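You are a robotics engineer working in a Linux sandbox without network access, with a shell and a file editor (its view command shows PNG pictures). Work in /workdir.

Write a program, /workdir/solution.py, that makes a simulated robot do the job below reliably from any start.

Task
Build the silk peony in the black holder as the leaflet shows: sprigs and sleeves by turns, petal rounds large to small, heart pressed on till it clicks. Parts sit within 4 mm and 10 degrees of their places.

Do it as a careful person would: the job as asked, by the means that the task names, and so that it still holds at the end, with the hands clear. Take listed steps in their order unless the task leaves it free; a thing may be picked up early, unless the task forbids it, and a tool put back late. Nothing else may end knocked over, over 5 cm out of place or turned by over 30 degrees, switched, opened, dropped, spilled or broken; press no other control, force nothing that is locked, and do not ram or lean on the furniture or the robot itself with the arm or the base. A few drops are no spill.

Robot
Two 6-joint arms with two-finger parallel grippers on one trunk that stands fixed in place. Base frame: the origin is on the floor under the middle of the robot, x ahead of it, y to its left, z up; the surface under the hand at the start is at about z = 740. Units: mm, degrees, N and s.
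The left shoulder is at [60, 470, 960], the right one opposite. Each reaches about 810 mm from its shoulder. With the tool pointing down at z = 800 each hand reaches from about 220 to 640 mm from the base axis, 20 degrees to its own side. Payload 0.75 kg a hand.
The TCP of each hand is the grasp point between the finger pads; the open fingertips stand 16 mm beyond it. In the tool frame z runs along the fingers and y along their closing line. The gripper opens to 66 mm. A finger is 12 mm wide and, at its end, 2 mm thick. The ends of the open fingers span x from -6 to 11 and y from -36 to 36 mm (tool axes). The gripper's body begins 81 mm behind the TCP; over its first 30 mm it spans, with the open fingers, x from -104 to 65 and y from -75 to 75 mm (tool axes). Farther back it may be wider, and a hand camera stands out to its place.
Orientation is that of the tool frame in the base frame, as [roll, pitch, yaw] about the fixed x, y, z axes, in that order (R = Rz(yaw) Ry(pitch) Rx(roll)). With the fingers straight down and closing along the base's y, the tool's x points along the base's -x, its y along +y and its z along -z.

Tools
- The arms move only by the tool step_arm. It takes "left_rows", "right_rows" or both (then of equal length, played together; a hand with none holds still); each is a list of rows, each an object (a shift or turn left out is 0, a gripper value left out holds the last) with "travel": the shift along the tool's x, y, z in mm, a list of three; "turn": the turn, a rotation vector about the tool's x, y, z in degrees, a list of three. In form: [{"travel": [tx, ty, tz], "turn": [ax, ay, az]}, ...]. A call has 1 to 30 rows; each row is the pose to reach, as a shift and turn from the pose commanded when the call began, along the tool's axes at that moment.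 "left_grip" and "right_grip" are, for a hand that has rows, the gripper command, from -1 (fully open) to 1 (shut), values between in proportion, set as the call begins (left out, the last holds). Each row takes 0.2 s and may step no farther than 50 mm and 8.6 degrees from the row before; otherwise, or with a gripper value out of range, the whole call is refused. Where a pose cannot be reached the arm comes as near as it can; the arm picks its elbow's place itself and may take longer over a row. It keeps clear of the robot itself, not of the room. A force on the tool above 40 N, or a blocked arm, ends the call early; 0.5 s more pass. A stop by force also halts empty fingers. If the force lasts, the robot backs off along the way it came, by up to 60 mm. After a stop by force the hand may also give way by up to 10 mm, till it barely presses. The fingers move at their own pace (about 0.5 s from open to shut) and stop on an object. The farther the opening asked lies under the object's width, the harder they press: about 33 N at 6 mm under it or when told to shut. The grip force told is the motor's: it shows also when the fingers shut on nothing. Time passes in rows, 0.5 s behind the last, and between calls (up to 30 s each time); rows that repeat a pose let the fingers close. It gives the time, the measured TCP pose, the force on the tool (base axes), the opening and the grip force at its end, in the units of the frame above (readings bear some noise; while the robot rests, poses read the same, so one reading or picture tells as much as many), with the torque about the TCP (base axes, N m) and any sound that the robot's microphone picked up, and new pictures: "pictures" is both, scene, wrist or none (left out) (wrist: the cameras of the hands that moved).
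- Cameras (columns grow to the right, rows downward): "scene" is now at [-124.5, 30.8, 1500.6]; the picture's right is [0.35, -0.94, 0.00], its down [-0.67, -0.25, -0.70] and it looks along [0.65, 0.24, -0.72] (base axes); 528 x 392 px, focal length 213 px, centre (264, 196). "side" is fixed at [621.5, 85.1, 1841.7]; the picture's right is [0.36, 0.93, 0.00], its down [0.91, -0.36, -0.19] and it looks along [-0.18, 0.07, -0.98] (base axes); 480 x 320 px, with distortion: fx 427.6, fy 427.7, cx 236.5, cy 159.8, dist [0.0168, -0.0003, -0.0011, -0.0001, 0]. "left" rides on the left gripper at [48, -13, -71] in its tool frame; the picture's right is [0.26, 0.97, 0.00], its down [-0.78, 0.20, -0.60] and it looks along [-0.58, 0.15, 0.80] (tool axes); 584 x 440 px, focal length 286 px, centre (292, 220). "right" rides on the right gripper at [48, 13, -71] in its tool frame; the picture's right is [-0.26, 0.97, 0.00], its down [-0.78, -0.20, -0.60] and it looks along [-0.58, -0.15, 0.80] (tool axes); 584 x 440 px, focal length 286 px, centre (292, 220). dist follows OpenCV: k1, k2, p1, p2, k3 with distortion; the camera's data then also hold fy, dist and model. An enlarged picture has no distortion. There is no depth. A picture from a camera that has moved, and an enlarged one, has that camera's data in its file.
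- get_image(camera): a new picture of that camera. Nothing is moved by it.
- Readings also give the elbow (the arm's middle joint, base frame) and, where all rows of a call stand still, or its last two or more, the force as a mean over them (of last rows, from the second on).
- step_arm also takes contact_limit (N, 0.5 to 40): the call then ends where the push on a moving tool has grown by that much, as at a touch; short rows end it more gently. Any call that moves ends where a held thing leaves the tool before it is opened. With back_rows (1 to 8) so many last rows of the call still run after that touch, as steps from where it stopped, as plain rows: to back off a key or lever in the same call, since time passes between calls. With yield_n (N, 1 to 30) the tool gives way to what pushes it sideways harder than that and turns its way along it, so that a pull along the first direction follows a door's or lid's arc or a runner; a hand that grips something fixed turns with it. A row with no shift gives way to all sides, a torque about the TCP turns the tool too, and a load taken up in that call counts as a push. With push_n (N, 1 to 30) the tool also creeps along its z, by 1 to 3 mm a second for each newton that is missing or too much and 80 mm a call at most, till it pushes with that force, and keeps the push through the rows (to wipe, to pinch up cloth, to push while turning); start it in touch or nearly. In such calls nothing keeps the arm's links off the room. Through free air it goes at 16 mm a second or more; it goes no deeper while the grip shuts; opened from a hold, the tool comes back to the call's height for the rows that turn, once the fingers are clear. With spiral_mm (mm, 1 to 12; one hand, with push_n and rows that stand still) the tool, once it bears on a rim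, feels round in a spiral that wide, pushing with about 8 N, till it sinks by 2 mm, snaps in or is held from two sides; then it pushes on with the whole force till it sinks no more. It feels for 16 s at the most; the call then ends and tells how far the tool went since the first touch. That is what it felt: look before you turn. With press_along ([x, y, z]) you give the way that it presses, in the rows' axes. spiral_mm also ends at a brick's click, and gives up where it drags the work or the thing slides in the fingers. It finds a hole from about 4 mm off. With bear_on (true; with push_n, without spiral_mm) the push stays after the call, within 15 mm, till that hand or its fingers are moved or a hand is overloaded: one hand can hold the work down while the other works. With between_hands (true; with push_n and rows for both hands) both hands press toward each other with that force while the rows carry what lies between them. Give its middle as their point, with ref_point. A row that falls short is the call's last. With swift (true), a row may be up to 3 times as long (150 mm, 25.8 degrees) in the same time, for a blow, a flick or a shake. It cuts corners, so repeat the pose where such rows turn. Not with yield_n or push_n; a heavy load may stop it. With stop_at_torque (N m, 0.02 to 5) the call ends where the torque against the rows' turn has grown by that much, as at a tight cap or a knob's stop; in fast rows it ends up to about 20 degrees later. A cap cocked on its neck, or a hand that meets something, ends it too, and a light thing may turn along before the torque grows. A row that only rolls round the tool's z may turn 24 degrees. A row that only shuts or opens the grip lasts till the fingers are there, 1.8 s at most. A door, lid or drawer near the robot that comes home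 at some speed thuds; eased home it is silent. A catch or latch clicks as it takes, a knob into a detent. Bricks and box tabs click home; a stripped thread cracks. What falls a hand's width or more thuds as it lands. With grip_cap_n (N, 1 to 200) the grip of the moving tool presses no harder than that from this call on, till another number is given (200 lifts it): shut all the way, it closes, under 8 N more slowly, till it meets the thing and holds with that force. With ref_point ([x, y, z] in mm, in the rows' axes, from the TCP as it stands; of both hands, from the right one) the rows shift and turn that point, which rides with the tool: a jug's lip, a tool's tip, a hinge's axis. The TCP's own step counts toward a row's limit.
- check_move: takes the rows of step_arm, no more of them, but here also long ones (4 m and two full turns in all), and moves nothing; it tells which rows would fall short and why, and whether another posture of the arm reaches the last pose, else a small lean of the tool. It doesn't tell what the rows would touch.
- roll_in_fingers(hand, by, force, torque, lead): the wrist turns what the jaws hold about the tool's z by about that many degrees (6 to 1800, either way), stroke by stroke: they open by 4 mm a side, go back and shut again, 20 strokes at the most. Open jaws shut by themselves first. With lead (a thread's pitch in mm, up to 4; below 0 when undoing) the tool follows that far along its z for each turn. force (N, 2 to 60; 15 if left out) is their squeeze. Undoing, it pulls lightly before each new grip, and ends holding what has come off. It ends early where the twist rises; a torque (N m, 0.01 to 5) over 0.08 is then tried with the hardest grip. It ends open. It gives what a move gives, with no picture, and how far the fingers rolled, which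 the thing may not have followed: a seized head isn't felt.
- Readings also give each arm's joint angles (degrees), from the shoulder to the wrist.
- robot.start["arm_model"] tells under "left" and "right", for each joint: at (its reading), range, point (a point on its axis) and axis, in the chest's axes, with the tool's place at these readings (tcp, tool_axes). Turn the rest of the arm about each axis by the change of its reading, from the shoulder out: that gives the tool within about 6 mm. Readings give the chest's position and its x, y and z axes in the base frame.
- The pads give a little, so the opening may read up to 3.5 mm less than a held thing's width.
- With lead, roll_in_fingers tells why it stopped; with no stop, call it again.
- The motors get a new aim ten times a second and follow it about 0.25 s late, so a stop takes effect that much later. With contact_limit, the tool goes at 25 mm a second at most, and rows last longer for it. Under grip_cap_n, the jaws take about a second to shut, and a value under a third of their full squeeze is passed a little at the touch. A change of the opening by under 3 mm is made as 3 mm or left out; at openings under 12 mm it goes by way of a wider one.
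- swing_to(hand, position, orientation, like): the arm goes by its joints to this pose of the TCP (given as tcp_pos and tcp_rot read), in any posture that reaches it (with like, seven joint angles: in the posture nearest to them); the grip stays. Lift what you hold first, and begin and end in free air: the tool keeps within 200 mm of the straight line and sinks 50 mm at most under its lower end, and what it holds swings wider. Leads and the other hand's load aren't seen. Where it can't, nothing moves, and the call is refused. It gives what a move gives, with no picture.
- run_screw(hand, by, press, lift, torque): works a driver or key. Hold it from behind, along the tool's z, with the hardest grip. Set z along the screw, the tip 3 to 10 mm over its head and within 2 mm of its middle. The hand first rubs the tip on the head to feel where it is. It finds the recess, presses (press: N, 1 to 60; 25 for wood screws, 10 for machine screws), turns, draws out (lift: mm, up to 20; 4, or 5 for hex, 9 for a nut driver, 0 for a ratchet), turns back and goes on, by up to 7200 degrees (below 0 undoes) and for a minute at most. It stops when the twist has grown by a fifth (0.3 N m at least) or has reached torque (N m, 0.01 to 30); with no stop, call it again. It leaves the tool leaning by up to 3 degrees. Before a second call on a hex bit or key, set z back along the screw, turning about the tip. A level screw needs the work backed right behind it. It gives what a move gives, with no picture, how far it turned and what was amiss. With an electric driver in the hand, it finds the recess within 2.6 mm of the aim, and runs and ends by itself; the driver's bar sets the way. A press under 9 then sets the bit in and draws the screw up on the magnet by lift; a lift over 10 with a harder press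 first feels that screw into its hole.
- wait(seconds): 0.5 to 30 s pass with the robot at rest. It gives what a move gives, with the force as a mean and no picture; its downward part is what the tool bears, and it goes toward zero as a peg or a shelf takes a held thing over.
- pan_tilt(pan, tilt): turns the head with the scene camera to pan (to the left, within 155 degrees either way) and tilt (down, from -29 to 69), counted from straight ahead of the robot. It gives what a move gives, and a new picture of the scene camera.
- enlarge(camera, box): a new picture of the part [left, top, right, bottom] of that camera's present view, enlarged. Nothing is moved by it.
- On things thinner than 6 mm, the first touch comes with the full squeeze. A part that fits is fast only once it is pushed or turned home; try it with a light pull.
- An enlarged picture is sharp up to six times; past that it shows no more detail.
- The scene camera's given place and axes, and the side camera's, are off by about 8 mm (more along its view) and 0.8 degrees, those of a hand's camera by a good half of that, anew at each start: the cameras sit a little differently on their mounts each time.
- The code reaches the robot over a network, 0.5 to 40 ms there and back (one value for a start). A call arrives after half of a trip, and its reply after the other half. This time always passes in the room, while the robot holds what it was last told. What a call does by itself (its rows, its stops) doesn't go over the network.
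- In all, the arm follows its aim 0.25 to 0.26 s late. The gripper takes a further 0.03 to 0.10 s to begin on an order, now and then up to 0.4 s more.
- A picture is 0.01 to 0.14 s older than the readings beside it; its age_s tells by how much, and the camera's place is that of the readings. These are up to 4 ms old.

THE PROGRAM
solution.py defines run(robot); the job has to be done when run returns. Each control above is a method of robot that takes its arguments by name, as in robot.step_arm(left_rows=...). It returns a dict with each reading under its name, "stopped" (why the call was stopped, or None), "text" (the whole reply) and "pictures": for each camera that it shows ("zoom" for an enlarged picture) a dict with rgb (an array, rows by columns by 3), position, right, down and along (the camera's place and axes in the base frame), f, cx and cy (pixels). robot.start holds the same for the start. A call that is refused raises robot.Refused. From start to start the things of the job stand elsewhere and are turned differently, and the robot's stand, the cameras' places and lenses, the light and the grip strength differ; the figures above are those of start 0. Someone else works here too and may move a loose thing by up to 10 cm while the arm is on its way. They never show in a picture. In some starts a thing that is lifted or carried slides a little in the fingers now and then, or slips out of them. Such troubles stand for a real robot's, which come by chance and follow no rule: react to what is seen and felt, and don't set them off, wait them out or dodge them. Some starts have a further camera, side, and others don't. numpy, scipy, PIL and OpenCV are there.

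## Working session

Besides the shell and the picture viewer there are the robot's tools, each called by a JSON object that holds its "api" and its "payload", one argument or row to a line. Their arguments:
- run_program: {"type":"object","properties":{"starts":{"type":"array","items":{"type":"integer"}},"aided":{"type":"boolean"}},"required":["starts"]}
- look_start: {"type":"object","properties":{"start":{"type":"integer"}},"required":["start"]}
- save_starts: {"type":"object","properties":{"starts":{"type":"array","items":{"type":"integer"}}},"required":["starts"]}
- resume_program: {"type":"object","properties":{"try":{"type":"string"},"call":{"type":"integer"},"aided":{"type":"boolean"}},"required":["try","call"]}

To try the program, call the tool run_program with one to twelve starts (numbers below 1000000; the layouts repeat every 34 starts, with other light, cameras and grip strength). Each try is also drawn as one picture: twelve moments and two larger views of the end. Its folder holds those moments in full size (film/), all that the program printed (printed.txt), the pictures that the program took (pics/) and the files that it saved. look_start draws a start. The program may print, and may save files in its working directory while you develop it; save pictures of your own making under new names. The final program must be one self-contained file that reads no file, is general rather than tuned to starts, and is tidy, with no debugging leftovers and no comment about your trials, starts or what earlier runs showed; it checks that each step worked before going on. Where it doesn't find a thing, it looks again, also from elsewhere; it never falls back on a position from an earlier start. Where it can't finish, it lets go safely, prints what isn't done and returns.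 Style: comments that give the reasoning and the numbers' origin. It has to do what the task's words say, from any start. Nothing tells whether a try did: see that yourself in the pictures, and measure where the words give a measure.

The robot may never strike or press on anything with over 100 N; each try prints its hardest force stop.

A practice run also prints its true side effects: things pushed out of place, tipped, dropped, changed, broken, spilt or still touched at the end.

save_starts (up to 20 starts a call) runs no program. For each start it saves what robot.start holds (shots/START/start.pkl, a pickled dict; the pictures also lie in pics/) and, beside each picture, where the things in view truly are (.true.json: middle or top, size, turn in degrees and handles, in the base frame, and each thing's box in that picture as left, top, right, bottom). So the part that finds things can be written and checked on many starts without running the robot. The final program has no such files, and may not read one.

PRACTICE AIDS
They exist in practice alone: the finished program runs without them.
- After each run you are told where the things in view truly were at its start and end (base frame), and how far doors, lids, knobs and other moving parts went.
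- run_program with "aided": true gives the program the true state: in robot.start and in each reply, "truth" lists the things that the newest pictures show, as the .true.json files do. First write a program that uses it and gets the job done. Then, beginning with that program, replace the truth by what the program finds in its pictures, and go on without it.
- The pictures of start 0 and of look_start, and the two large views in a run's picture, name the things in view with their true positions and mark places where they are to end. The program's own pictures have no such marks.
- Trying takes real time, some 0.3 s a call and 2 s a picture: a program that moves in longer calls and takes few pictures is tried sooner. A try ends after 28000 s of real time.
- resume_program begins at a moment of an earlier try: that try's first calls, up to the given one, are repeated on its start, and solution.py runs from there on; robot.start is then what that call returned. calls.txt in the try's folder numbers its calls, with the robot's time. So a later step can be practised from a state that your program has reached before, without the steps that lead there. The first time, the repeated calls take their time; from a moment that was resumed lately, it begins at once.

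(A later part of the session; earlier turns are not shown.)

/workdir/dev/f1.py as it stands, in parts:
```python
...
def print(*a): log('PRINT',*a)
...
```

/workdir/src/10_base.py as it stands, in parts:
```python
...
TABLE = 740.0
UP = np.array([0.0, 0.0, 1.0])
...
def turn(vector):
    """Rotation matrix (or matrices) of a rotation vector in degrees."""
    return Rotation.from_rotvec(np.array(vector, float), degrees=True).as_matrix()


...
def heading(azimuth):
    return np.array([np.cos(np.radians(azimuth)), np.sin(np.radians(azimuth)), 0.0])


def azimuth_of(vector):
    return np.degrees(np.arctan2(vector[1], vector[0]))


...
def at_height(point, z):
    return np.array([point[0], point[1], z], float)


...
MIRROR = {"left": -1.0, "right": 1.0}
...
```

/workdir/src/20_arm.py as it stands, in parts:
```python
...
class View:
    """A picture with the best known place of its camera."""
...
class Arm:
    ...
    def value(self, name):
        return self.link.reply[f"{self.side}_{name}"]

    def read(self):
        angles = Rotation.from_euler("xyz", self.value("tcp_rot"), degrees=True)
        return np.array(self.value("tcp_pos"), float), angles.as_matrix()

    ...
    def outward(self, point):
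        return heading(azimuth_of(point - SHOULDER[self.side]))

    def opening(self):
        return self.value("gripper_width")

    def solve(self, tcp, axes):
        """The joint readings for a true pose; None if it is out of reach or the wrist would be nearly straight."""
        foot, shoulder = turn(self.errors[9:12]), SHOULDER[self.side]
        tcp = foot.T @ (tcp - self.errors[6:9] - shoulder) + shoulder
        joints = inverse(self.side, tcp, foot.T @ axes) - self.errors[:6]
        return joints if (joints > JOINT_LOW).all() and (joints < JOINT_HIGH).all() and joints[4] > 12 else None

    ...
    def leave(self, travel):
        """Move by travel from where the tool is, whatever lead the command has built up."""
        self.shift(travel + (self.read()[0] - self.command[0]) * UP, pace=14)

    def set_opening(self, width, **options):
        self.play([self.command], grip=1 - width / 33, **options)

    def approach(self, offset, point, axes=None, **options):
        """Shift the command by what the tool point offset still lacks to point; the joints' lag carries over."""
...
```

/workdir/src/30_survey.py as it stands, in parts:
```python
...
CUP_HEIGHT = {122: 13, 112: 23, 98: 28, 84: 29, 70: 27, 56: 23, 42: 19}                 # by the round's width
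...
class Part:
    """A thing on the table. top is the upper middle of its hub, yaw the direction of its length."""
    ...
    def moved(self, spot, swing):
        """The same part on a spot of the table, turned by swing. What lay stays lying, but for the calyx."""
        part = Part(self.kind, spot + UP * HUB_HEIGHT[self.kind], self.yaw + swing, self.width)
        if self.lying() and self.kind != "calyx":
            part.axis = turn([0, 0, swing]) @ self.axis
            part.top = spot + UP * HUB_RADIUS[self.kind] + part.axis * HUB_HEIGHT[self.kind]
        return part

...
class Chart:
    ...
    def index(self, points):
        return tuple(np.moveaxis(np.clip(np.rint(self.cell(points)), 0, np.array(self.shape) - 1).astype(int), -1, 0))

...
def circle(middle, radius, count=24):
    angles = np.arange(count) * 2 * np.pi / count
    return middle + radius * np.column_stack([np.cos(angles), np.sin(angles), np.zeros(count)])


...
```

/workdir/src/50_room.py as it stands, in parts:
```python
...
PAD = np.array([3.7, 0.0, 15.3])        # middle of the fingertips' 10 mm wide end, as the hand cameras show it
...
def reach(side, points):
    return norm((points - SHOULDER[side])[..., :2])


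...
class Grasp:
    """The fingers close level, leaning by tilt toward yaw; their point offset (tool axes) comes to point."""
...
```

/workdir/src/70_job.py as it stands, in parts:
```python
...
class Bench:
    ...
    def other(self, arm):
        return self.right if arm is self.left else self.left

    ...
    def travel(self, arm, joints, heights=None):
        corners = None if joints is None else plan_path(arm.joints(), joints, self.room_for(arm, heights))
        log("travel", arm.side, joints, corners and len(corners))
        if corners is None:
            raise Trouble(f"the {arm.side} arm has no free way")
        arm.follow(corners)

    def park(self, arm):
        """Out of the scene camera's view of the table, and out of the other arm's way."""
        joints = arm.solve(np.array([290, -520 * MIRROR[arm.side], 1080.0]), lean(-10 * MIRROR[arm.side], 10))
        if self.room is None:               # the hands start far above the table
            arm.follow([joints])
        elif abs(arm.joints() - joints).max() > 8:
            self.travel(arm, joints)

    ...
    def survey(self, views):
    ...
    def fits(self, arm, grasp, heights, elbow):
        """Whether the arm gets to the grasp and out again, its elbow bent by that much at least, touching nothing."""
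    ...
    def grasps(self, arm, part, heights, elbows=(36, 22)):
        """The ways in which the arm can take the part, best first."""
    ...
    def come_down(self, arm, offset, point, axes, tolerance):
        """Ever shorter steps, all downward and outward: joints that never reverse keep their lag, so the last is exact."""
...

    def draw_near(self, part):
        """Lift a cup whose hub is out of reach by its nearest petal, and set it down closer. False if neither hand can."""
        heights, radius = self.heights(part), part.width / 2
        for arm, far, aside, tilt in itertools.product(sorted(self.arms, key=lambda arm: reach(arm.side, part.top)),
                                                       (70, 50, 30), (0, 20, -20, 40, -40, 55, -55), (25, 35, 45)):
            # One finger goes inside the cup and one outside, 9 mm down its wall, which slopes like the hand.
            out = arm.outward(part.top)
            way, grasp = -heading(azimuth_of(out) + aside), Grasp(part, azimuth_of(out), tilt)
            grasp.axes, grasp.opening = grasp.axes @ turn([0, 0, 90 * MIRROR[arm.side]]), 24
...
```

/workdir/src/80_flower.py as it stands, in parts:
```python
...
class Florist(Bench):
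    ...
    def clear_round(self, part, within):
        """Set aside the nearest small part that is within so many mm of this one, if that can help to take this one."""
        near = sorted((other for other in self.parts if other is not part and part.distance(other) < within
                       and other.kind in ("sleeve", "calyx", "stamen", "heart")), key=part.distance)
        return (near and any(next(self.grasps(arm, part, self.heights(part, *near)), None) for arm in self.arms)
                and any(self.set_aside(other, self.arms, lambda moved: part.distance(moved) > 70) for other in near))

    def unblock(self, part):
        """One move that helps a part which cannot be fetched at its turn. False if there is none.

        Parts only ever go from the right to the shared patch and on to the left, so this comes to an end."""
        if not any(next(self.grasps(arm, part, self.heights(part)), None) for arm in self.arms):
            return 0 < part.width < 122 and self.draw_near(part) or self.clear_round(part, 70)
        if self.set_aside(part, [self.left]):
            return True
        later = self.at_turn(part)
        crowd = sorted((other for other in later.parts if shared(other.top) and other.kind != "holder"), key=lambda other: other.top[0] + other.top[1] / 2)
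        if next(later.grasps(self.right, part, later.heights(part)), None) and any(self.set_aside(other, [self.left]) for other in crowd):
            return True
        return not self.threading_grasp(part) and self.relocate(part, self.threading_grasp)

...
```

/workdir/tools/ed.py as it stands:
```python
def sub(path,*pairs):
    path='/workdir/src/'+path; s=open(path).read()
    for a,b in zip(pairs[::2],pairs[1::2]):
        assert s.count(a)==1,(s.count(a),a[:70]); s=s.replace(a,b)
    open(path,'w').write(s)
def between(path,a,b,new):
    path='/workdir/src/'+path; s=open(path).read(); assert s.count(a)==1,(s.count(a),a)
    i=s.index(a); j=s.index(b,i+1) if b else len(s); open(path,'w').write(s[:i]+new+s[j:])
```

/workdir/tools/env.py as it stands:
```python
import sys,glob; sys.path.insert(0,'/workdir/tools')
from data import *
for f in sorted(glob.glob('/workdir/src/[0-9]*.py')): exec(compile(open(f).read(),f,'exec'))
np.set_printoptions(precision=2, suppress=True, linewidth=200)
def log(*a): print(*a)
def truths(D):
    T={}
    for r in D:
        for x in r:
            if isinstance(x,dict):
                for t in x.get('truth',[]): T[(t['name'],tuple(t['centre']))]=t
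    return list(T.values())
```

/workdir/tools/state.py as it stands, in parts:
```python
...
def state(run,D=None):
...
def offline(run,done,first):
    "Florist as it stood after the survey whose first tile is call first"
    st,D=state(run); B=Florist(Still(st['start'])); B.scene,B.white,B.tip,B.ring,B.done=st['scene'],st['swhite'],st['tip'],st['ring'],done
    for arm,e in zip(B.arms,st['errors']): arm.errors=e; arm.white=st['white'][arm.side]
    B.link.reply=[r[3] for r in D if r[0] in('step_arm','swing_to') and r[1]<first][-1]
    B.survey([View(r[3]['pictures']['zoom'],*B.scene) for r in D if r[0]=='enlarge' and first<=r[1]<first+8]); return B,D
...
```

```bash
cd /workdir && cat src/50_room.py; cat tools/b2.sh; cat tools/final.py; cat tools/dry.sh
```

```text
# ---------------------------------------------------------- keeping the hands clear

PAD = np.array([3.7, 0.0, 15.3])        # middle of the fingertips' 10 mm wide end, as the hand cameras show it
FLOWER_RADIUS = 72                      # half a sprig
SPAN = 720                              # how far from its shoulder a leaning hand still takes things off the table


def reach(side, points):
    return norm((points - SHOULDER[side])[..., :2])


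def shared(points):
    """Whether both hands get there. That patch is small, and all parts from the right have to pass through it."""
    return np.maximum(reach("left", points), reach("right", points)) < SPAN


def finger_points(opening):
    """Points on the fingers, which widen by 16 and 12 degrees and thicken from 10 mm behind their ends on."""
    return np.array([[x, way * (opening / 2 + thick), PAD[2] - back] for back in (0, 3, 6, 10, 15, 20, 27, 35, 45, 55)
                     for x in np.linspace(-1.4 - 0.29 * back, 8.9 + 0.22 * back, 4)
                     for thick in (0, 2.5 + 0.35 * max(0, back - 10)) for way in (-1, 1)])


# The gripper's body is a cross: the fingers' rail along y, and a narrower part along x.
BODY = np.array([[x, y, z] for x in np.linspace(-104, 65, 8) for y in np.linspace(-75, 75, 7) for z in (-81, -112, -145)
                 if abs(y) < 30 or abs(x) < 35] + [[48, -13, -62], [48, 13, -62]])


def arm_points(arm, joints, hand):
    """The hand's points (tool axes) and points round the forearm in the base frame, for each set of joint angles."""
    tcp, axes, wrist, elbow = true_chain(arm.side, np.atleast_2d(joints), arm.errors)
    spine = wrist[:, None] + (elbow - wrist)[:, None] * np.linspace(0, 0.8, 9)[:, None]
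    forearm = (spine[:, :, None] + 40 * np.r_[np.eye(3), -np.eye(3)]).reshape(len(tcp), -1, 3)
    return np.concatenate([tcp[:, None] + hand @ axes.transpose(0, 2, 1), forearm], 1)


class Room:
    """How high things stand on the table, cell by cell of the survey's chart."""

    def __init__(self, survey, parts):
        self.chart = chart = survey.chart
        colours = survey.colours
        bare = survey.open & (colours.strength < 0.14) & (colours.light > -0.7)
        even = (abs(colours.blue - colours.red) < 0.08) & (ndimage.gaussian_gradient_magnitude(colours.light, 1.5) < 0.02)
        self.table = chart.outline(chart.points[tuple(blobs(~grown(~(bare & even), 6), 1)[0].T)])
        # Things may be put where there is no wood, even under a part. The table's edge shows up to 25 mm too near.
        wood = ~grown(~grown(~grown(~(colours["wood"] & survey.open), 1), 13), 12)
        self.spare = ~grown(~self.table, 25) & ~wood
        other = self.table & survey.open & ~bare
        for part in parts:
            for middle, radius, top in part.discs():
                other &= ~chart.outline(cylinder(middle, radius + 5, TABLE, top + 4), survey.eye)
        # Bare wood is the flat pin board or the stem's rest; what else is there is taken to be 40 mm high.
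        self.fixed = np.where(grown(~grown(~other, 2), 3), TABLE + 9, TABLE)
        self.fixed[other & grown(~grown(~(other & ~colours["wood"]), 5), 20)] = TABLE + 40
        for cells in blobs(survey.paper, 3000):
            sheet = np.zeros(chart.shape, bool)
            sheet[tuple(cells.T)] = True
            sheet &= self.table[np.maximum(sheet.argmax(0) - 15, 0), np.arange(chart.shape[1])]      # it stands on the table
            if (colours.strength[sheet] > 0.3).sum() > 0.004 * sheet.sum():   # printed, so no wall: 235 mm high, leaning back a little
                self.fixed = np.maximum(self.fixed, TABLE + np.minimum(5 * np.cumsum(sheet, 0) * sheet, 235))
        self.fixed[[0, -1]] = self.fixed[:, [0, -1]] = TABLE

    def heights(self, discs):
        heights = self.fixed.astype(np.float32)
        for middle, radius, top in discs:
            mask = self.chart.outline(circle(middle, radius))
            heights[mask] = np.maximum(heights[mask], top)
        return Heights(self.chart, heights)


class Heights:
    def __init__(self, chart, heights):
        self.chart, self.exact = chart, heights
        self.wide = cv2.dilate(heights, (disc(16) > 0.5).astype(np.uint8))     # nothing slips between points 25 mm apart

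    def gap(self, points, exact=False):
        """Least height of the points over what stands below them, or distance from the robot's trunk."""
        gaps = points[..., 2] - (self.exact if exact else self.wide)[self.chart.index(points)]
        trunk = np.maximum(points[..., 0] - 80, abs(points[..., 1]) - 300)
        beam = np.maximum(points[..., 0] - 140, points[..., 2] - 990)       # it carries the shoulders
        return np.min([gaps, trunk, beam], 0).min(-1)


def clearance(arm, other, heights):
    """A function that gives, for sets of joint angles, the arm's room to the things and to the other arm."""
    hand = np.r_[BODY, finger_points(arm.opening())[::5], arm.load]
    obstacle = cKDTree(arm_points(other, other.joints(), np.r_[BODY, finger_points(other.opening()), other.load])[0])

    def room_at(joints):
        points = arm_points(arm, joints, hand)
        return np.minimum(heights.gap(points), obstacle.query(points, distance_upper_bound=80)[0].min(-1) - 15)

    return room_at


def plan_path(start, goal, room_at):
    """Corners in joint space of a free way from start to goal, by random trees from both ends; None if none is found."""

    def advance(a, b):
        # A rising arm sags up to 20 mm under its command, so 35 mm are kept; near an end, where it is slow, less.
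        joints = np.linspace(a, b, int(abs(b - a).max() / 2) + 2)
        gone, left = norm(joints[:, :3] - start[:3]), norm(joints[:, :3] - goal[:3])
        free = (room_at(joints) > np.minimum(np.minimum(first + 2 * gone, 5 + 2 * left), 35)) | (np.minimum(gone, left) < 2.5)
        return b if free.all() else joints[max(0, free.argmin() - 2)]

    def grow(tree, target):
        way = min(tree, key=lambda way: norm((way[-1] - target) * weights))
        tree.append(way + [advance(way[-1], target)])
        return tree[-1]

    def shorten(way):
        corners = [way[0]]
        while len(way) > 1:
            way = way[next((k for k in range(len(way) - 1, 1, -1) if advance(way[0], way[k]) is way[k]), 1):]
            corners.append(way[0])
        return corners

    random, weights = np.random.default_rng(0), np.array([1, 1, 1, 0.3, 0.5, 0.2])
    first = np.clip(room_at(start)[0], -30, 5)      # an arm that starts within the margins only has to draw away
    if advance(start, goal) is goal:
        return [goal]
    trees, ways = ([[start]], [[goal]]), []
    for count in range(600):
        target = start + (goal - start) * random.uniform() + random.normal(size=6) * [15, 20, 20, 5, 10, 5]
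        one = grow(trees[count % 2], np.clip(target, np.r_[JOINT_LOW[:4], 15, JOINT_LOW[5]], JOINT_HIGH))
        other = grow(trees[1 - count % 2], one[-1])
        if other[-1] is one[-1]:
            ways.append(shorten(other + one[-2::-1] if count % 2 else one + other[-2::-1]))
            if len(ways) == 8:
                break
    return min(ways, key=lambda way: norm(np.diff(way, axis=0) * weights).sum())[1:] if ways else None


# -------------------------------------------------------------------- grasps

# Height of the fingertips over the part's underside, its width there, the opening to come down with, and the squeeze.
# The calyx's sepals leave only the top of its hub free, and a hard squeeze wedges the fingers on them.
# The stamen ring is held by its filaments.
GRIP = {"round": (3.8, 13, 21, 200), "sprig": (3.5, 13, 22, 200), "sleeve": (11, 11, 30, 200), "calyx": (8.5, 13, 18, 12),
        "stamen": (10, 21, 30, 10), "heart": (11, 16, 27, 200), "stem": (52, 11, 36, 200)}
STEEPEST = {70: 30, 84: 34, 98: 40, 122: 55}        # the most that fingers in a cup can lean without touching its rim; else 43
# The two smallest cups leave no room for fingers round their hubs. They are held by the rim, 9 mm up the fingers.
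OUTSIDE = {42: (18, 40, 54, 10), 56: (22, 54, 66, 10)}
# A tipped calyx is pinched by its sepals, only to set it up again. Fingers across a lying stamen ring must leave its hub in sight.
TOPPLED = {"calyx": (3, 30, 50, 10), "stamen": (13, 21, 30, 10), "sleeve": (11, 11, 24, 200)}


class Grasp:
    """The fingers close level, leaning by tilt toward yaw; their point offset (tool axes) comes to point."""

    def __init__(self, part, yaw, tilt):
        self.yaw, self.tilt, self.axes = yaw, tilt, lean(yaw, tilt)
        grip = TOPPLED[part.kind] if part.kind in TOPPLED and part.lying() else OUTSIDE.get(part.width, GRIP[part.kind])
        self.height, self.width, self.opening, self.force = grip
        axis, self.point = part.axis, part.top - part.axis * (HUB_HEIGHT[part.kind] - self.height)
        if part.lying():                # the fingertips reach past its axis, as far as the table lets them
            self.offset = PAD - [0, 0, 5 if part.kind == "stem" and self.point[2] > STEM_REST - 4 else 2]
            if part.kind == "sleeve" and axis @ self.axes[:, 2] > 0:
                axis = -axis
        elif part.width in OUTSIDE:
            self.offset = PAD - [0, 0, 9]
        else:                           # the lower corner of a leaning fingertip stays close to that height
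            drop = 0.7 if part.kind == "calyx" else 1.8
            self.offset = PAD + [np.sign(tilt) * np.clip(5.2 - drop / max(abs(np.sin(np.radians(tilt))), 0.1), 0, 3), 0, 0]
            if part.kind in ("round", "sprig"):     # a steep fingertip rises past a low hub within 3 mm, and would squeeze it out
                self.offset -= self.axes.T @ heading(yaw) * max(tilt - 28, 0) / 6
        self.tcp = self.point - self.axes @ self.offset
        # A toppled part can be taken in one way only, so the fingers may then brush a leaf, which is charted 3 mm too high.
        self.room = -5 if part.lying() and part.kind != "stem" else 0.5
        self.up = unit(self.axes.T @ axis * [1, 0, 1])      # the part's axis and the middle of its underside, in tool axes
        self.foot = self.offset - self.up * self.height

    def upright(self, yaw, askew=0):
        """Tool axes that hold the part upright, or leaning by askew with the hand."""
        return lean(yaw, np.degrees(np.arctan2(-self.up[0], -self.up[2])) + askew)


cd /workdir; cat src/[0-9]*.py src/dev_head.py "$@" > solution.py; python3 -m py_compile solution.py
import glob,re,ast
doc='''"""Builds the silk peony in its holder: stem, sprigs and sleeves by turns, calyx, rounds large to small, stamens, heart.

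The holes are 5 mm wide, and the arms' readings are degrees off. So the program
  1. finds the parts with the head's camera, and calibrates both arms and that camera on their hubs;
  2. moves what the left hand could not get at its turn, with either hand, to a free place where it can;
  3. looks at each part closely before gripping it;
  4. holds it over the wire while the right hand's camera measures, from two sides, how far the two are apart;
  5. leads it down, lets go, and checks with the head's camera that it is in its place.
After any mishap it looks at the table anew and tries again in another way. Units are mm, degrees and N.
"""
'''
s=''.join(open(f).read() for f in sorted(glob.glob('/workdir/src/[0-9]*.py')))
s=re.sub(r'(?m)^ *(log|dump)\(.*\n','',s).replace('not log("blocked", part) and ','')
s=doc+s.rstrip()+'\n'
assert not re.search(r'(?<![.\w])(log|dump)\(',s)
tree=ast.parse(s)
for f in ast.walk(tree):
    if isinstance(f,ast.FunctionDef):
        st={n.id for n in ast.walk(f) if isinstance(n,ast.Name) and isinstance(n.ctx,ast.Store)}|{a.arg for a in f.args.args}
        ld={n.id for n in ast.walk(f) if isinstance(n,ast.Name) and isinstance(n.ctx,ast.Load)}
        if st-ld-{'_','self'}: print('unused in',f.name,st-ld-{'_','self'})
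for n in set(re.findall(r'(?m)^\s*(?:def|class) (\w+)',s))|set(re.findall(r'(?m)^([A-Z_]+) =',s))|set(re.findall(r'self\.(\w+)',s))|set(re.findall(r'(?m)^import (\w+)$',s)):
    if len(re.findall(r'\b'+n+r'\b',s))<2 and not n.startswith('__'): print('unused',n)
open('/workdir/solution.py','w').write(s); print(s.count('\n'),'lines, widest',max(map(len,s.split('\n'))))
cd /workdir; export OMP_NUM_THREADS=1 OPENBLAS_NUM_THREADS=1
echo "$@" | tr ' ' '\n' | timeout 570 xargs -P2 -n1 timeout 200 python3 -W ignore tools/dry.py 2>&1 | cut -c1-200
```

```bash
cd /workdir && cat /tmp/a299.py; cat tools/state.py | head -60; cat dev/r1.py dev/r3.py; cat tools/dry.py
```

```text
exec(open('/workdir/tools/state.py').read().split("if sys.argv[0]")[0])
def log(*a): pass
B,D=offline('087_start299',11,912)
p=Part('round',[540,73,747.5],width=84); B.parts+= [p,Part('holder',at_height(B.tip,780))]
B.survey([View(r[3]['pictures']['zoom'],*B.scene) for r in D if r[0]=='enlarge' and 912<=r[1]<920]); print(B.tip,[(str(p),p.top.round().tolist()) for p in B.parts])
for m in (0,-8,-16):
    B.margin=m; H=B.heights(p)
    print(m,[[(round(g.yaw),g.tilt) for g in itertools.islice(B.grasps(arm,p,H),4)] for arm in B.arms], B.threading_grasp(p) is not None)
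B.margin=0; H=B.heights(p)
for arm in B.arms:
  rows=[]
  for yaw in range(-180,180,5):
    for tilt in (-25,-12,0,10,18,24,30,34):
        g=Grasp(p,yaw,tilt); j=arm.solve(g.tcp,g.axes)
        if j is None: continue
        f=H.gap(g.tcp + finger_points(g.opening + 1) @ g.axes.T, exact=True)
        P=arm_points(arm, j, BODY)[0]; b=H.gap(P); r=norm((P[P[:,2]<965]-B.tip)[:,:2]).min()
        rows.append((r,arm.side,yaw,tilt,j.round(),round(f,1),round(b,1),round(r)))
  for r in sorted(rows,key=lambda r:-r[0])[:6]: print(*r[1:])
# state(run): calibration of a logged run
exec(open('/workdir/tools/env.py').read())
import base64,pickle,re,zlib
def dump(*a): pass
def state(run,D=None):
    D=D or load(run); L=open(f'/workdir/runs/{run}/log.txt').read()
    S=[r for r in D if r[0]=='state']
    if S: return S[0][1],D
    vals=np.array(re.search(r'calibrated \S+ \[.*?\] \[(.*?)\]',L,re.S)[1].split(),float)
    told=told_pose([r for r in D if r[0]=='pan_tilt'][0][3]['pictures']['scene'])
    tiles=[View(r[3]['pictures']['zoom'],*told) for r in D if r[0]=='enlarge' and r[2]['camera']=='scene'][:8]
    tip=[r[2] for r in D if r[0]=='foot' and r[3]!='stem']
    start={k:v for k,v in D[0][1].items() if k!='truth'}; start['pictures']={k:dict(v,rgb=np.zeros_like(v['rgb'])) for k,v in start['pictures'].items()}
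    tip=tip[0] if tip else None
    return dict(errors=vals[:36].reshape(2,18),white={r[2]:r[5] for r in D if r[0]=='view'},start=start,scene=(told[0]+vals[36:39],turn(vals[39:42])@told[1]),
                swhite=table_colour(tiles),tip=tip,ring=None if tip is None else at_height(tip,780)),D
class Still:
    Refused=KeyError
    def __init__(s,start): s.start=start
def offline(run,done,first):
    "Florist as it stood after the survey whose first tile is call first"
    st,D=state(run); B=Florist(Still(st['start'])); B.scene,B.white,B.tip,B.ring,B.done=st['scene'],st['swhite'],st['tip'],st['ring'],done
    for arm,e in zip(B.arms,st['errors']): arm.errors=e; arm.white=st['white'][arm.side]
    B.link.reply=[r[3] for r in D if r[0] in('step_arm','swing_to') and r[1]<first][-1]
    B.survey([View(r[3]['pictures']['zoom'],*B.scene) for r in D if r[0]=='enlarge' and first<=r[1]<first+8]); return B,D
def views(D,*calls):
    out=[]
    for c in calls:
        p=[r for r in D if r[0] in('enlarge','get_image') and r[1]==c][0]; v=[r for r in D if r[0]=='view' and r[1]==c][0]
        out.append(View(list(p[3]['pictures'].values())[0],v[3],v[4]))
    return out,v[5]
if sys.argv[0].endswith('state.py'):
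    st,D=state(sys.argv[1]); st=dict(st,done=int(sys.argv[2]))
    open('/workdir/dev/r.py','w').write('import base64,zlib\nST=pickle.loads(zlib.decompress(base64.b64decode(%r)))\n'%base64.b64encode(zlib.compress(pickle.dumps(st)))+'''
def resumed(robot):
    robot.start=ST['start']; dump('state',ST)
    B=Florist(robot); B.link.move('wait',seconds=0.5)
    B.scene,B.white,B.tip,B.ring,B.done=ST['scene'],ST['swhite'],ST['tip'],ST['ring'],ST['done']
    for arm,e in zip(B.arms,ST['errors']): arm.errors=e; arm.white=ST['white'][arm.side]; arm.settle()
    B.survey(B.scene_views())
    return B
''')
def main(robot):
    B=resumed(robot)
    while B.done<len(STEPS): B.attempt(B.step)
    log('DONE')
def run(robot): guarded(main,robot)
def main(robot):
    B=resumed(robot); end=min(len(STEPS),B.done+1)
    while B.done<end: B.attempt(B.step)
    log('DONE')
def run(robot): guarded(main,robot)
# dry.py layouts...: the whole plan on a perfect robot
exec(open('/workdir/tools/env.py').read())
import pickle,time,os,traceback
VERB=os.environ.get('V')
LOG=[]
def log(*a):
    LOG.append(a)
    if VERB and a[0] in('relocate','blocked','TROUBLE','gripped','watch'): print('  ',*a)
def dump(*a): pass
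class Rec: n=0
class Mock:
    Refused=KeyError
    def __init__(s,start): s.start=start; s.r=dict(start,text='heard: snap',stopped=None); s.width=13; s.calls=0
    def set(s,side,p,a):
        q=inverse(side,p,a,np.delete(s.r[side+'_joint angles'],2))
        s.r=dict(s.r); s.r[side+'_tcp_pos']=p; s.r[side+'_tcp_rot']=Rotation.from_matrix(a).as_euler('xyz',degrees=True); s.r[side+'_joint angles']=np.insert(q,2,0)
    def step_arm(s,**k):
        s.calls+=1
        for side in('left','right'):
            if side+'_rows' in k:
                p=np.array(s.r[side+'_tcp_pos']); a=Rotation.from_euler('xyz',s.r[side+'_tcp_rot'],degrees=True).as_matrix(); row=k[side+'_rows'][-1]
                s.set(side,p+a@row['travel'],a@turn(row['turn']))
                if side+'_grip' in k: s.r[side+'_gripper_width']=(1-k[side+'_grip'])*33 or s.width
        return s.r
    def swing_to(s,hand,position,orientation,like):
        s.set(hand,np.array(position),Rotation.from_euler('xyz',orientation,degrees=True).as_matrix()); return s.r
Arm.look=lambda *a:None
class Dry(Florist):
    def press(s,*a): pass
    def inspect(s,arm,part,views):
        if hasattr(part,'lie'):
            part.axis=part.lie; part.top=at_height(part.top,TABLE+HUB_RADIUS[part.kind])+part.axis*HUB_HEIGHT[part.kind]/2; del part.lie
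    def take(s,arm,part,grasp):
        s.robot.width=grasp.width; s.takes+=1; s.tilts.append(grasp.tilt); return super().take(arm,part,grasp)
    def sight(s):
        s.right.set_opening(66)
        for j in s.watch_poses(): s.travel(s.right,j)
        return s.mouth()
    def confirm(s):
        for arm in s.arms: s.park(arm)
    def scene_views(s): s.confirm()
    def survey(s,v): pass
def dry(n):
    global B
    parts,room,start=pickle.load(open(f'/workdir/states/{n}.pkl','rb')); LOG.clear()
    B=Dry(Mock(start)); B.takes=0; B.tilts=[]; B.confirm(); B.parts,B.room=parts,room; t=time.time(); out='ok'
    if n=='15': B.find('stamen')[0].lie=unit([-0.34,-0.87,0.37])
    try:
        while B.done<len(STEPS): B.attempt(B.step)
    except Trouble as e: out=f'FAIL at {B.done}: {e}'
    print(n,out,'takes',B.takes,'draws',sum(a[0]=='draw' for a in LOG),'blocked',sorted({str(a[1])[:5] for a in LOG if a[0]=='blocked'}),'troubles',[str(a[1]) for a in LOG if a[0]=='TROUBLE'][:1],'tilt>33:',sum(t>33 for t in B.tilts),f'{time.time()-t:.0f}s',flush=True)
if __name__=='__main__':
    for n in sys.argv[1:]: dry(n)
```

```bash
cd /workdir && cat src/10_base.py && cat src/20_arm.py
```

```text
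import contextlib
import copy
import itertools
import re

import cv2
import numpy as np
from scipy import ndimage
from scipy.optimize import least_squares
from scipy.spatial import cKDTree
from scipy.spatial.transform import Rotation

TABLE = 740.0
UP = np.array([0.0, 0.0, 1.0])


class Trouble(Exception):
    """A step that could not be done; the text says which and why."""


# ------------------------------------------------------------------ geometry

def turn(vector):
    """Rotation matrix (or matrices) of a rotation vector in degrees."""
    return Rotation.from_rotvec(np.array(vector, float), degrees=True).as_matrix()


def turn_of(matrix):
    return Rotation.from_matrix(matrix).as_rotvec(degrees=True)


def norm(vector):
    return np.linalg.norm(vector, axis=-1)


def unit(vector):
    return np.asarray(vector, float) / norm(vector)[..., None]


def heading(azimuth):
    return np.array([np.cos(np.radians(azimuth)), np.sin(np.radians(azimuth)), 0.0])


def azimuth_of(vector):
    return np.degrees(np.arctan2(vector[1], vector[0]))


def wrap(angle, period=360.0):
    return (angle + period / 2) % period - period / 2


def at_height(point, z):
    return np.array([point[0], point[1], z], float)


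def lean(yaw, tilt):
    """Tool axes with the fingers down and leaning toward the azimuth yaw, the hand camera behind them."""
    return turn([0, 0, yaw]) @ turn([0, -tilt, 0]) @ np.diag([-1.0, 1.0, -1.0])


# ---------------------------------------------------------------- kinematics
# Link lengths and joint ranges are those of robot.start["arm_model"]; the third of its seven joints is locked.

SHOULDER = {"left": np.array([60.0, 470.0, 960.0]), "right": np.array([60.0, -470.0, 960.0])}
MIRROR = {"left": -1.0, "right": 1.0}
UPPER_ARM = np.array([60.0, 0.0, 300.0])
FOREARM, HAND = 300.0, 200.0
FLANGE = np.array([[0, 0, 1.0], [0, 1, 0], [-1, 0, 0]])
# The elbow is straight at 11 degrees; 22 costs only 3 mm of reach and leaves room to correct.
JOINT_LOW = np.array([-165.0, -95.0, 22.0, -160.0, -100.0, -160.0])
JOINT_HIGH = np.array([165.0, 69.8, 160.0, 160.0, 120.0, 160.0])


def about(axis, angle):
    """Rotation matrices about a coordinate axis, for an array of angles."""
    cos, sin = np.cos(np.radians(angle)), np.sin(np.radians(angle))
    i, j = (axis + 1) % 3, (axis + 2) % 3
    matrix = np.zeros(np.shape(angle) + (3, 3))
    matrix[..., axis, axis] = 1
    matrix[..., i, i] = matrix[..., j, j] = cos
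    matrix[..., i, j], matrix[..., j, i] = -sin, sin
    return matrix


def forward(side, joints):
    """TCP, tool axes, wrist and elbow for one set of joint angles or for an array of them."""
    q, mirror = np.moveaxis(np.asarray(joints, float), -1, 0), MIRROR[side]
    axes = about(2, mirror * q[0]) @ about(1, q[1])
    elbow = SHOULDER[side] + axes @ UPPER_ARM
    axes = axes @ about(1, q[2] - 90)
    wrist = elbow + FOREARM * axes[..., 0]
    axes = axes @ about(0, mirror * q[3]) @ about(1, q[4]) @ about(0, mirror * q[5])
    return wrist + HAND * axes[..., 0], axes @ FLANGE, wrist, elbow


def inverse(side, tcp, axes, near=None):
    """Joint angles, elbow up; the wrist is bent down unless near asks otherwise. Too far gives a straight elbow."""
    mirror, upper = MIRROR[side], norm(UPPER_ARM)
    wrist = tcp - HAND * axes[:, 2] - SHOULDER[side]
    waist = azimuth_of(wrist)
    bend = np.arccos(np.clip((wrist @ wrist - upper ** 2 - FOREARM ** 2) / (2 * upper * FOREARM), -1, 1))
    kink = np.arctan2(UPPER_ARM[0], UPPER_ARM[2])
    inner = np.arctan2(FOREARM * np.sin(bend), upper + FOREARM * np.cos(bend))
    shoulder = np.degrees(np.arctan2(norm(wrist[:2]), wrist[2]) - inner - kink)
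    elbow = np.degrees(bend + kink)
    rest = (about(2, waist) @ about(1, shoulder + elbow - 90)).T @ axes @ FLANGE.T
    roll, pitch, spin = np.degrees([np.arctan2(rest[1, 0], -rest[2, 0]), np.arccos(np.clip(rest[0, 0], -1, 1)),
                                    np.arctan2(rest[0, 1], rest[0, 2])])
    plain = np.array([mirror * waist, shoulder, elbow, mirror * roll, pitch, mirror * spin])
    flipped = np.r_[plain[:3], wrap(plain[3] + 180), -pitch, wrap(plain[5] + 180)]
    if near is not None and norm(flipped - near) < norm(plain - near):
        return flipped
    return plain


# ------------------------------------------------------------------ pictures

class View:
    """A picture with the best known place of its camera."""

    def __init__(self, picture, place, axes):
        self.covered, self.joints = None, 0     # of a hand's camera: mask of the fingers, and the arm's joint angles
        self.rgb, self.focal = picture["rgb"], picture["f"]
        self.centre = np.array([picture["cx"], picture["cy"]]) - 0.5     # pixel middles count from 0
        self.place, self.axes = place, axes
        self.size = np.array(self.rgb.shape[1::-1])

    def depth(self, points):
        return (points - self.place) @ self.axes[:, 2]

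    def pixel(self, points):
        local = (np.asarray(points, float) - self.place) @ self.axes
        return self.centre + self.focal * local[..., :2] / np.maximum(local[..., 2:], 1.0)

    def ray(self, pixel):
        flat = (np.asarray(pixel, float) - self.centre) / self.focal
        return unit(np.concatenate([flat, np.ones_like(flat[..., :1])], -1) @ self.axes.T)

    def on_level(self, pixel, z):
        ray = self.ray(pixel)
        return self.place + ray * ((z - self.place[2]) / ray[..., 2:])

    def clear(self, pixel):
        return 1 if self.covered is None else 1 - cv2.remap(self.covered.astype(np.uint8), pixel, None, cv2.INTER_NEAREST)

    def shows(self, points, margin=0):
        pixel = self.pixel(points)
        return ((pixel >= margin) & (pixel <= self.size - 1 - margin)).all(-1)


def told_pose(picture):
    axes = np.array([picture["right"], picture["down"], picture["along"]], float).T
    return np.array(picture["position"], float), Rotation.from_matrix(axes).as_matrix()


def enlarge_box(view, point, width):
    """A box of the picture's own shape round point, about width mm wide there; six times is the sharp limit."""
    half = view.size / 2 * np.clip(width * view.focal / view.depth(point) / view.size[0], 1 / 6, 1)
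    middle = np.clip(view.pixel(point), half, view.size - half)
    return [int(round(v)) for v in np.r_[middle - half, middle + half]]


# ---------------------------------------------------------------------- arms

def true_chain(side, joints, errors):
    """forward() with the arm's errors: six joint offsets, then the shift and the turn of its foot."""
    tcp, axes, wrist, elbow = forward(side, joints + errors[:6])
    foot, shoulder = turn(errors[9:12]), SHOULDER[side]
    tcp, wrist, elbow = ((point - shoulder) @ foot.T + shoulder + errors[6:9] for point in (tcp, wrist, elbow))
    return tcp, foot @ axes, wrist, elbow


class Link:
    """The robot, its last reply that had readings, and whether a click has been heard with no pop after it."""

    def __init__(self, robot):
        self.robot, self.reply, self.clicked = robot, robot.start, False

    def move(self, control, **arguments):
        self.reply = getattr(self.robot, control)(**arguments)
        if sound := re.search("heard:.*(snap|click|pop)", self.reply["text"]):
            self.clicked = sound[1] != "pop"
        return self.reply


class Arm:
    """One arm. Poses in and out are true ones; errors (see calibrate) leads from the readings to them."""

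    def __init__(self, link, side):
        self.link, self.robot, self.side = link, link.robot, side
        self.errors = np.zeros(18)          # 12 for true_chain, then the shift and turn of the camera on the hand
        self.command = self.read()          # rows count from the commanded pose, so it is followed here
        self.load = np.zeros((0, 3))        # points on what the hand holds, in tool axes
        self.white = self.covered = self.corners = None     # see calibrate
        tcp, axes = self.command
        place, camera = told_pose(self.robot.start["pictures"][side])
        self.mount = axes.T @ (place - tcp), axes.T @ camera

    def value(self, name):
        return self.link.reply[f"{self.side}_{name}"]

    def read(self):
        angles = Rotation.from_euler("xyz", self.value("tcp_rot"), degrees=True)
        return np.array(self.value("tcp_pos"), float), angles.as_matrix()

    def joints(self, pose=None):
        """Joint angles of a read pose, which is told more finely than the angles are."""
        return inverse(self.side, *(pose or self.read()), np.delete(self.value("joint angles"), 2))

    def pose(self):
        return true_chain(self.side, self.joints(), self.errors)[:2]

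    def point(self, offset):
        tcp, axes = self.pose()
        return tcp + axes @ offset

    def outward(self, point):
        return heading(azimuth_of(point - SHOULDER[self.side]))

    def opening(self):
        return self.value("gripper_width")

    def solve(self, tcp, axes):
        """The joint readings for a true pose; None if it is out of reach or the wrist would be nearly straight."""
        foot, shoulder = turn(self.errors[9:12]), SHOULDER[self.side]
        tcp = foot.T @ (tcp - self.errors[6:9] - shoulder) + shoulder
        joints = inverse(self.side, tcp, foot.T @ axes) - self.errors[:6]
        return joints if (joints > JOINT_LOW).all() and (joints < JOINT_HIGH).all() and joints[4] > 12 else None

    def camera_on_hand(self, errors):
        return self.mount[0] + errors[12:15], turn(errors[15:18]) @ self.mount[1]

    def camera(self, joints, errors=None):
        errors = self.errors if errors is None else errors
        (tcp, axes), (place, turned) = true_chain(self.side, joints, errors)[:2], self.camera_on_hand(errors)
        return tcp + axes @ place, axes @ turned

    def sees(self, joints, points, margin=2):
        """Whether the camera would show all the points in that posture, so many pixels off its fingers and its edge."""
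        picture, fingers = self.robot.start["pictures"][self.side], finger_points(self.opening())
        view, hand = View(picture, *self.camera(joints)), View(picture, *self.camera_on_hand(self.errors))
        outlines = [cv2.convexHull(hand.pixel(fingers[way * fingers[:, 1] > 0]).astype(np.float32)) for way in (-1, 1)]
        return view.shows(points, margin).all() and all(cv2.pointPolygonTest(outline, pixel.tolist(), True) < -margin
                                                        for outline in outlines for pixel in view.pixel(points))

    def view(self, picture):
        place, camera = told_pose(picture)
        axes = camera @ self.mount[1].T
        joints = self.joints((place - axes @ self.mount[0], axes))
        view = View(picture, *self.camera(joints))
        view.joints = joints
        return view

    def look(self, point=None, width=None):
        """A new picture of the hand's camera; with point and width, enlarged to that many mm round the point."""
        if point is None:
            return self.view(self.robot.get_image(camera=self.side)["pictures"][self.side])
        whole = View(self.robot.start["pictures"][self.side], *self.camera(self.joints()))
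        return self.view(self.robot.enlarge(camera=self.side, box=enlarge_box(whole, point, width))["pictures"]["zoom"])

    def play(self, poses, grip=None, **options):
        """Command these read poses, one a row."""
        for first in range(0, len(poses), 30):
            (tcp, axes), rows = self.command, poses[first:first + 30]
            options[f"{self.side}_rows"] = [{"travel": (axes.T @ (p - tcp)).tolist(), "turn": turn_of(axes.T @ a).tolist()} for p, a in rows]
            if grip is not None:
                options[f"{self.side}_grip"] = grip
            reply = self.link.move("step_arm", **options)
            if reply["stopped"] or "out of reach" in reply["text"]:     # a row that falls short is the call's last
                log("SHORT", len(rows), re.findall(r"out of reach.*", reply["text"]))
                self.command = self.read()
                raise Trouble(f"the {self.side} arm stopped short: {reply['stopped'] or 'out of reach'}")
            self.command = rows[-1]

    def settle(self):
        """After a stop the commanded pose is known only roughly; a move to an absolute pose makes it exact again."""
        tcp, axes = self.command
        angles = Rotation.from_matrix(axes).as_euler("xyz", degrees=True)
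        self.link.move("swing_to", hand=self.side, position=tcp.tolist(), orientation=angles.tolist(), like=self.value("joint angles"))

    def follow(self, corners, pace=40):
        """Go straight in joint space through the corners, at most pace mm and 7 degrees a row, easing in and out."""
        corners = np.array([self.joints(self.command), *corners])
        fine = np.concatenate([np.linspace(a, b, 40) for a, b in zip(corners, corners[1:])])
        tcp, axes = forward(self.side, fine)[:2]
        steps = np.maximum(norm(np.diff(tcp, axis=0)) / pace, norm(turn_of(axes[:-1].transpose(0, 2, 1) @ axes[1:])) / 7)
        along = np.r_[0, np.cumsum(steps)]
        speeds = np.r_[0.3, 0.6, np.ones(int(max(0, np.ceil(along[-1] - 1.9)))), 0.6, 0.3, 0.1]
        marks = np.cumsum(speeds) / speeds.sum() * along[-1]
        rows = np.stack([np.interp(marks, along, column) for column in fine.T], -1)
        self.play(list(zip(*forward(self.side, rows)[:2])))

    def shift(self, travel, rotation=(0, 0, 0), pace=10, **options):
        """Move the command by a shift and a turn (base axes), short of a straight elbow and of the shoulder's stop at 70 degrees."""
        tcp, axes = self.command
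        travel, rotation = np.asarray(travel, float), np.asarray(rotation, float)
        count = int(max(1, np.ceil(norm(travel) / pace), np.ceil(norm(rotation) / 5)))
        poses = []
        for part in np.arange(1, count + 1) / count:
            place, turned = tcp + travel * part, turn(rotation * part) @ axes
            wrist = place - HAND * turned[:, 2] - SHOULDER[self.side]
            place = place - unit(wrist) * max(0, norm(wrist) - 605)
            joints = self.joints((place, turned))
            forearm = place - HAND * turned[:, 2] - forward(self.side, np.r_[joints[0], min(joints[1], 69.8), joints[2:]])[3]
            poses.append((place - forearm + FOREARM * unit(forearm), turned))
        self.play(poses, **options)

    def leave(self, travel):
        """Move by travel from where the tool is, whatever lead the command has built up."""
        self.shift(travel + (self.read()[0] - self.command[0]) * UP, pace=14)

    def set_opening(self, width, **options):
        self.play([self.command], grip=1 - width / 33, **options)

    def approach(self, offset, point, axes=None, **options):
        """Shift the command by what the tool point offset still lacks to point; the joints' lag carries over."""
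        tcp, now = self.pose()
        axes = now if axes is None else axes
        self.shift(point - tcp - axes @ offset, turn_of(axes @ now.T), **options)
        return point - self.point(offset)
```

```bash
cd /workdir && cat > /tmp/b299.py <<'E'
exec(open('/workdir/tools/state.py').read().split("if sys.argv[0]")[0])
def log(*a): pass
B,D=offline('087_start299',11,912)
p=Part('round',[540,73,747.5],width=84); B.parts+= [p,Part('holder',at_height(B.tip,780))]
B.survey([View(r[3]['pictures']['zoom'],*B.scene) for r in D if r[0]=='enlarge' and 912<=r[1]<920]); print(B.tip,[(str(p),p.top.round().tolist()) for p in B.parts])
part=p; self=B
heights, radius = self.heights(part), part.width / 2
for arm in B.arms:
  for side in range(-120,121,20):
    for spin in (90,-90):
      for tilt in (25,35,45):
        yaw=azimuth_of(arm.outward(part.top))+side
        grasp=Grasp(part,yaw,tilt); grasp.axes,grasp.opening=grasp.axes@turn([0,0,spin*MIRROR[arm.side]]),24
        point = at_height(part.top - heading(yaw) * (radius - 4), TABLE + CUP_HEIGHT[part.width] - 9)
        grasp.tcp=point-grasp.axes@PAD
        if self.fits(arm,grasp,heights,22):
            ok=[]
            for far in (70,50,30):
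              for aside in (0,20,-20,40,-40,55,-55):
                way=-heading(yaw+aside); end=copy.copy(grasp); end.tcp=grasp.tcp+far*way
                lane = np.concatenate([circle(part.top + way * along, radius + 4) for along in range(20, far + 11, 10)])
                if (heights.exact[heights.chart.index(lane)] == TABLE).all() and self.fits(arm,end,heights,22):
                    m=copy.copy(part); m.top=part.top+far*way
                    ok.append((far,aside,any(next(self.grasps(a,m,heights),None) for a in B.arms)))
            print(arm.side,side,spin,tilt,ok)
E
timeout 500 python3 -W ignore /tmp/b299.py 2>&1 | cut -c1-260
```

```text
[413.36  87.63 986.  ] [('56 mm petal round', [594.0, 312.0, 747.0]), ('70 mm petal round', [525.0, 260.0, 747.0]), ('42 mm petal round', [517.0, -92.0, 747.0]), ('stamen', [678.0, -256.0, 747.0]), ('heart', [261.0, -264.0, 756.0]), ('84 mm petal round', [540.
left -60 90 25 [(70, 0, True), (70, 20, True), (50, 0, True), (50, 20, True), (50, -20, True), (30, 0, False), (30, 20, True), (30, -20, False), (30, -40, False)]
left -60 90 35 [(70, 20, True), (50, 20, True), (30, 0, False), (30, 20, True), (30, -20, False), (30, -40, False), (30, -55, False)]
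left -60 90 45 [(70, 20, True), (50, 20, True), (30, 20, True)]
```

```bash
cd /workdir && cat > /tmp/e.py <<'E'
exec(open('/workdir/tools/ed.py').read())
s=open('/workdir/src/70_job.py').read()
a=s.index('    def draw_near(self, part):')
s=s[:a]+'''    def in_reach(self, part, heights):
        return any(next(self.grasps(arm, part, heights), None) for arm in self.arms)

    def draw_near(self, part, swing):
        """Lift a cup whose hub is out of reach by a petal, and set it down some way toward that side. False if neither hand can.

        The petal is the nearest one, or lies so many degrees round from that where the flower is in the hand's way."""
        if part.width not in CUP_HEIGHT or part.width == 122:
            return False
        heights, radius = self.heights(part), part.width / 2
        for arm, far, aside, tilt in itertools.product(sorted(self.arms, key=lambda arm: reach(arm.side, part.top)),
                                                       (70, 50, 30), (0, 20, -20, 40, -40, 55, -55), (25, 35, 45)):
            # One finger goes inside the cup and one outside, 9 mm down its wall, which slopes like the hand.
            out = arm.outward(part.top)
            yaw = azimuth_of(out) + swing
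            way, grasp = -heading(yaw + aside), Grasp(part, yaw, tilt)
            grasp.axes, grasp.opening = grasp.axes @ turn([0, 0, 90 * MIRROR[arm.side]]), 24
            point = at_height(part.top - heading(yaw) * (radius - 4), TABLE + CUP_HEIGHT[part.width] - 9)
            grasp.tcp, end, moved = point - grasp.axes @ PAD, copy.copy(grasp), copy.copy(part)
            end.tcp, moved.top = grasp.tcp + far * way, part.top + far * way
            lane = np.concatenate([circle(part.top + way * along, radius + 4) for along in range(20, far + 11, 10)])
            if ((heights.exact[heights.chart.index(lane)] == TABLE).all() and all(self.fits(arm, pose, heights, 22) for pose in (grasp, end))
                    and (swing == 0 or self.in_reach(moved, heights))):
                log("draw", part, arm.side, part.top, swing, far, aside, tilt)
                self.park(self.other(arm))
                arm.set_opening(grasp.opening)
                self.travel(arm, arm.solve(grasp.tcp + 45 * UP - 8 * out, grasp.axes))
                self.come_down(arm, PAD, point, grasp.axes, 2)
                arm.set_opening(0, grip_cap_n=8)
                log("pinched", arm.opening(), arm.value("grip_force"), arm.value("wrist_force"))
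                arm.leave(30 * UP - 6 * out)
                arm.approach(PAD, point + far * way + 30 * UP - 8 * out, grasp.axes)
                self.come_down(arm, PAD, point + far * way + UP, grasp.axes, 4)
                arm.set_opening(grasp.opening)
                part.top = moved.top
                arm.leave(60 * UP - 30 * heading(yaw))
                return True
        return False


'''
open('/workdir/src/70_job.py','w').write(s)
sub('80_flower.py','''        if not any(next(self.grasps(arm, part, self.heights(part)), None) for arm in self.arms):
            return 0 < part.width < 122 and self.draw_near(part) or self.clear_round(part, 70)
''','''        if not self.in_reach(part, self.heights(part)):
            return self.draw_near(part, 0) or self.clear_round(part, 70) or any(self.draw_near(part, swing) for swing in (30, -30, 60, -60, 90, -90))
''','''        return (near and any(next(self.grasps(arm, part, self.heights(part, *near)), None) for arm in self.arms)
''','''        return (near and self.in_reach(part, self.heights(part, *near))
''')
E
python3 /tmp/e.py; grep -n "CUP_HEIGHT" src/*.py | head; grep -n "def moved" -A14 src/30_survey.py; python3 tools/state.py 087_start299 11; sh tools/b2.sh dev/r.py dev/r3.py; sed -n '893,897p;910,921p' runs/087_start299/calls.txt | cut -c1-120
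```

```text
src/30_survey.py:4:CUP_HEIGHT = {122: 13, 112: 23, 98: 28, 84: 29, 70: 27, 56: 23, 42: 19}                 # by the round's width
src/30_survey.py:12:STEPS = ([("stem", 0)] + [("sprig", 0), ("sleeve", 0)] * 3 + [("calyx", 0)] + [("round", width) for width in CUP_HEIGHT]
src/30_survey.py:46:            return [(top, self.width / 2, top[2] - HUB_HEIGHT["round"] + CUP_HEIGHT[self.width])]
src/70_job.py:351:        if part.width not in CUP_HEIGHT or part.width == 122:
src/70_job.py:361:            point = at_height(part.top - heading(yaw) * (radius - 4), TABLE + CUP_HEIGHT[part.width] - 9)
30:    def moved(self, spot, swing):
31-        """The same part on a spot of the table, turned by swing. What lay stays lying, but for the calyx."""
32-        part = Part(self.kind, spot + UP * HUB_HEIGHT[self.kind], self.yaw + swing, self.width)
33-        if self.lying() and self.kind != "calyx":
34-            part.axis = turn([0, 0, swing]) @ self.axis
35-            part.top = spot + UP * HUB_RADIUS[self.kind] + part.axis * HUB_HEIGHT[self.kind]
36-        return part
37-
38-    def distance(self, other):
39-        """From this part's edge to the other's hub."""
40-        return min(norm((other.top - middle)[:2]) - radius for middle, radius, _ in self.discs())
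41-
42-    def discs(self):
43-        """What it takes up, as upright cylinders: middle, radius and height of the top."""
44-        top = self.top
893 1259.0 s step_arm
894 1259.9 s step_arm
895 1260.8 s step_arm
896 1262.7 s step_arm
897 1266.5 s step_arm
910 1282.9 s enlarge
911 1283.0 s enlarge
912 1283.0 s enlarge
913 1283.0 s enlarge
914 1283.0 s enlarge
915 1283.1 s enlarge
916 1283.1 s enlarge
917 1283.1 s enlarge
918 1283.2 s enlarge
919 1283.2 s enlarge
920 1286.1 s step_arm
921 1290.2 s step_arm
```

{"api": "resume_program", "payload": {
  "try": "087_start299",
  "call": 919
}}

```text
start 299: the program ran to its end; ended at 1475 s after 125 calls; force stops 0; side effects: none; picture: runs/090_start299/film.png
truly, at the start (base frame, mm): stem holder middle [415.0, 90.0, 760.0], turned -119.0 degrees; flower stem middle [289.0, 149.0, 757.0], turned 173.0 degrees; leaf sprig middle [385.0, -286.0, 746.0], turned -97.0 degrees; stem sleeve middle [415.0, -29.0, 751.0], turned 8.0 degrees; leaf sprig middle [447.0, -248.0, 746.0], turned -88.0 degrees; stem sleeve middle [271.0, -176.0, 751.0], turned -146.0 degrees; leaf sprig middle [504.0, -279.0, 746.0], turned -93.0 degrees; stem sleeve middle [320.0, -363.0, 751.0], turned 113.0 degrees; calyx middle [555.0, -177.0, 746.0], turned 63.0 degrees; petal round middle [664.0, 416.0, 747.0], turned -18.0 degrees; petal round middle [421.0, 241.0, 751.0], turned -88.0 degrees; petal round middle [508.0, 399.0, 754.0], turned -179.0 degrees; petal round middle [543.0, 174.0, 754.0], turned -3.0 degrees; petal round middle [555.0, 0.0, 753.0], turned 9.0 degrees; petal round middle [392.0, -116.0, 752.0], turned 67.0 degrees; petal round middle [521.0, -88.0, 750.0], turned 1.0 degrees
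truly, at the end (base frame, mm): stem holder middle [415.0, 90.0, 760.0], turned -119.0 degrees; flower stem middle [415.0, 90.0, 868.0], turned -85.0 degrees; leaf sprig middle [415.0, 90.0, 849.0], turned -176.0 degrees; stem sleeve middle [415.0, 90.0, 863.0], turned -97.0 degrees; leaf sprig middle [415.0, 90.0, 818.0], turned -48.0 degrees; stem sleeve middle [415.0, 90.0, 832.0], turned -109.0 degrees; leaf sprig middle [415.0, 90.0, 879.0], turned -119.0 degrees; stem sleeve middle [414.0, 90.0, 893.0], turned 18.0 degrees; calyx middle [415.0, 90.0, 910.0], turned -12.0 degrees; petal round middle [414.0, 90.0, 923.0], turned -66.0 degrees; petal round middle [415.0, 90.0, 935.0], turned -106.0 degrees; petal round middle [415.0, 90.0, 945.0], turned 147.0 degrees; petal round middle [415.0, 91.0, 953.0], turned -72.0 degrees; petal round middle [526.0, 264.0, 753.0], turned 26.0 degrees; petal round middle [593.0, 317.0, 752.0], turned 113.0 degrees; petal round middle [513.0, -109.0, 750.0], turned -11.0 degrees
```

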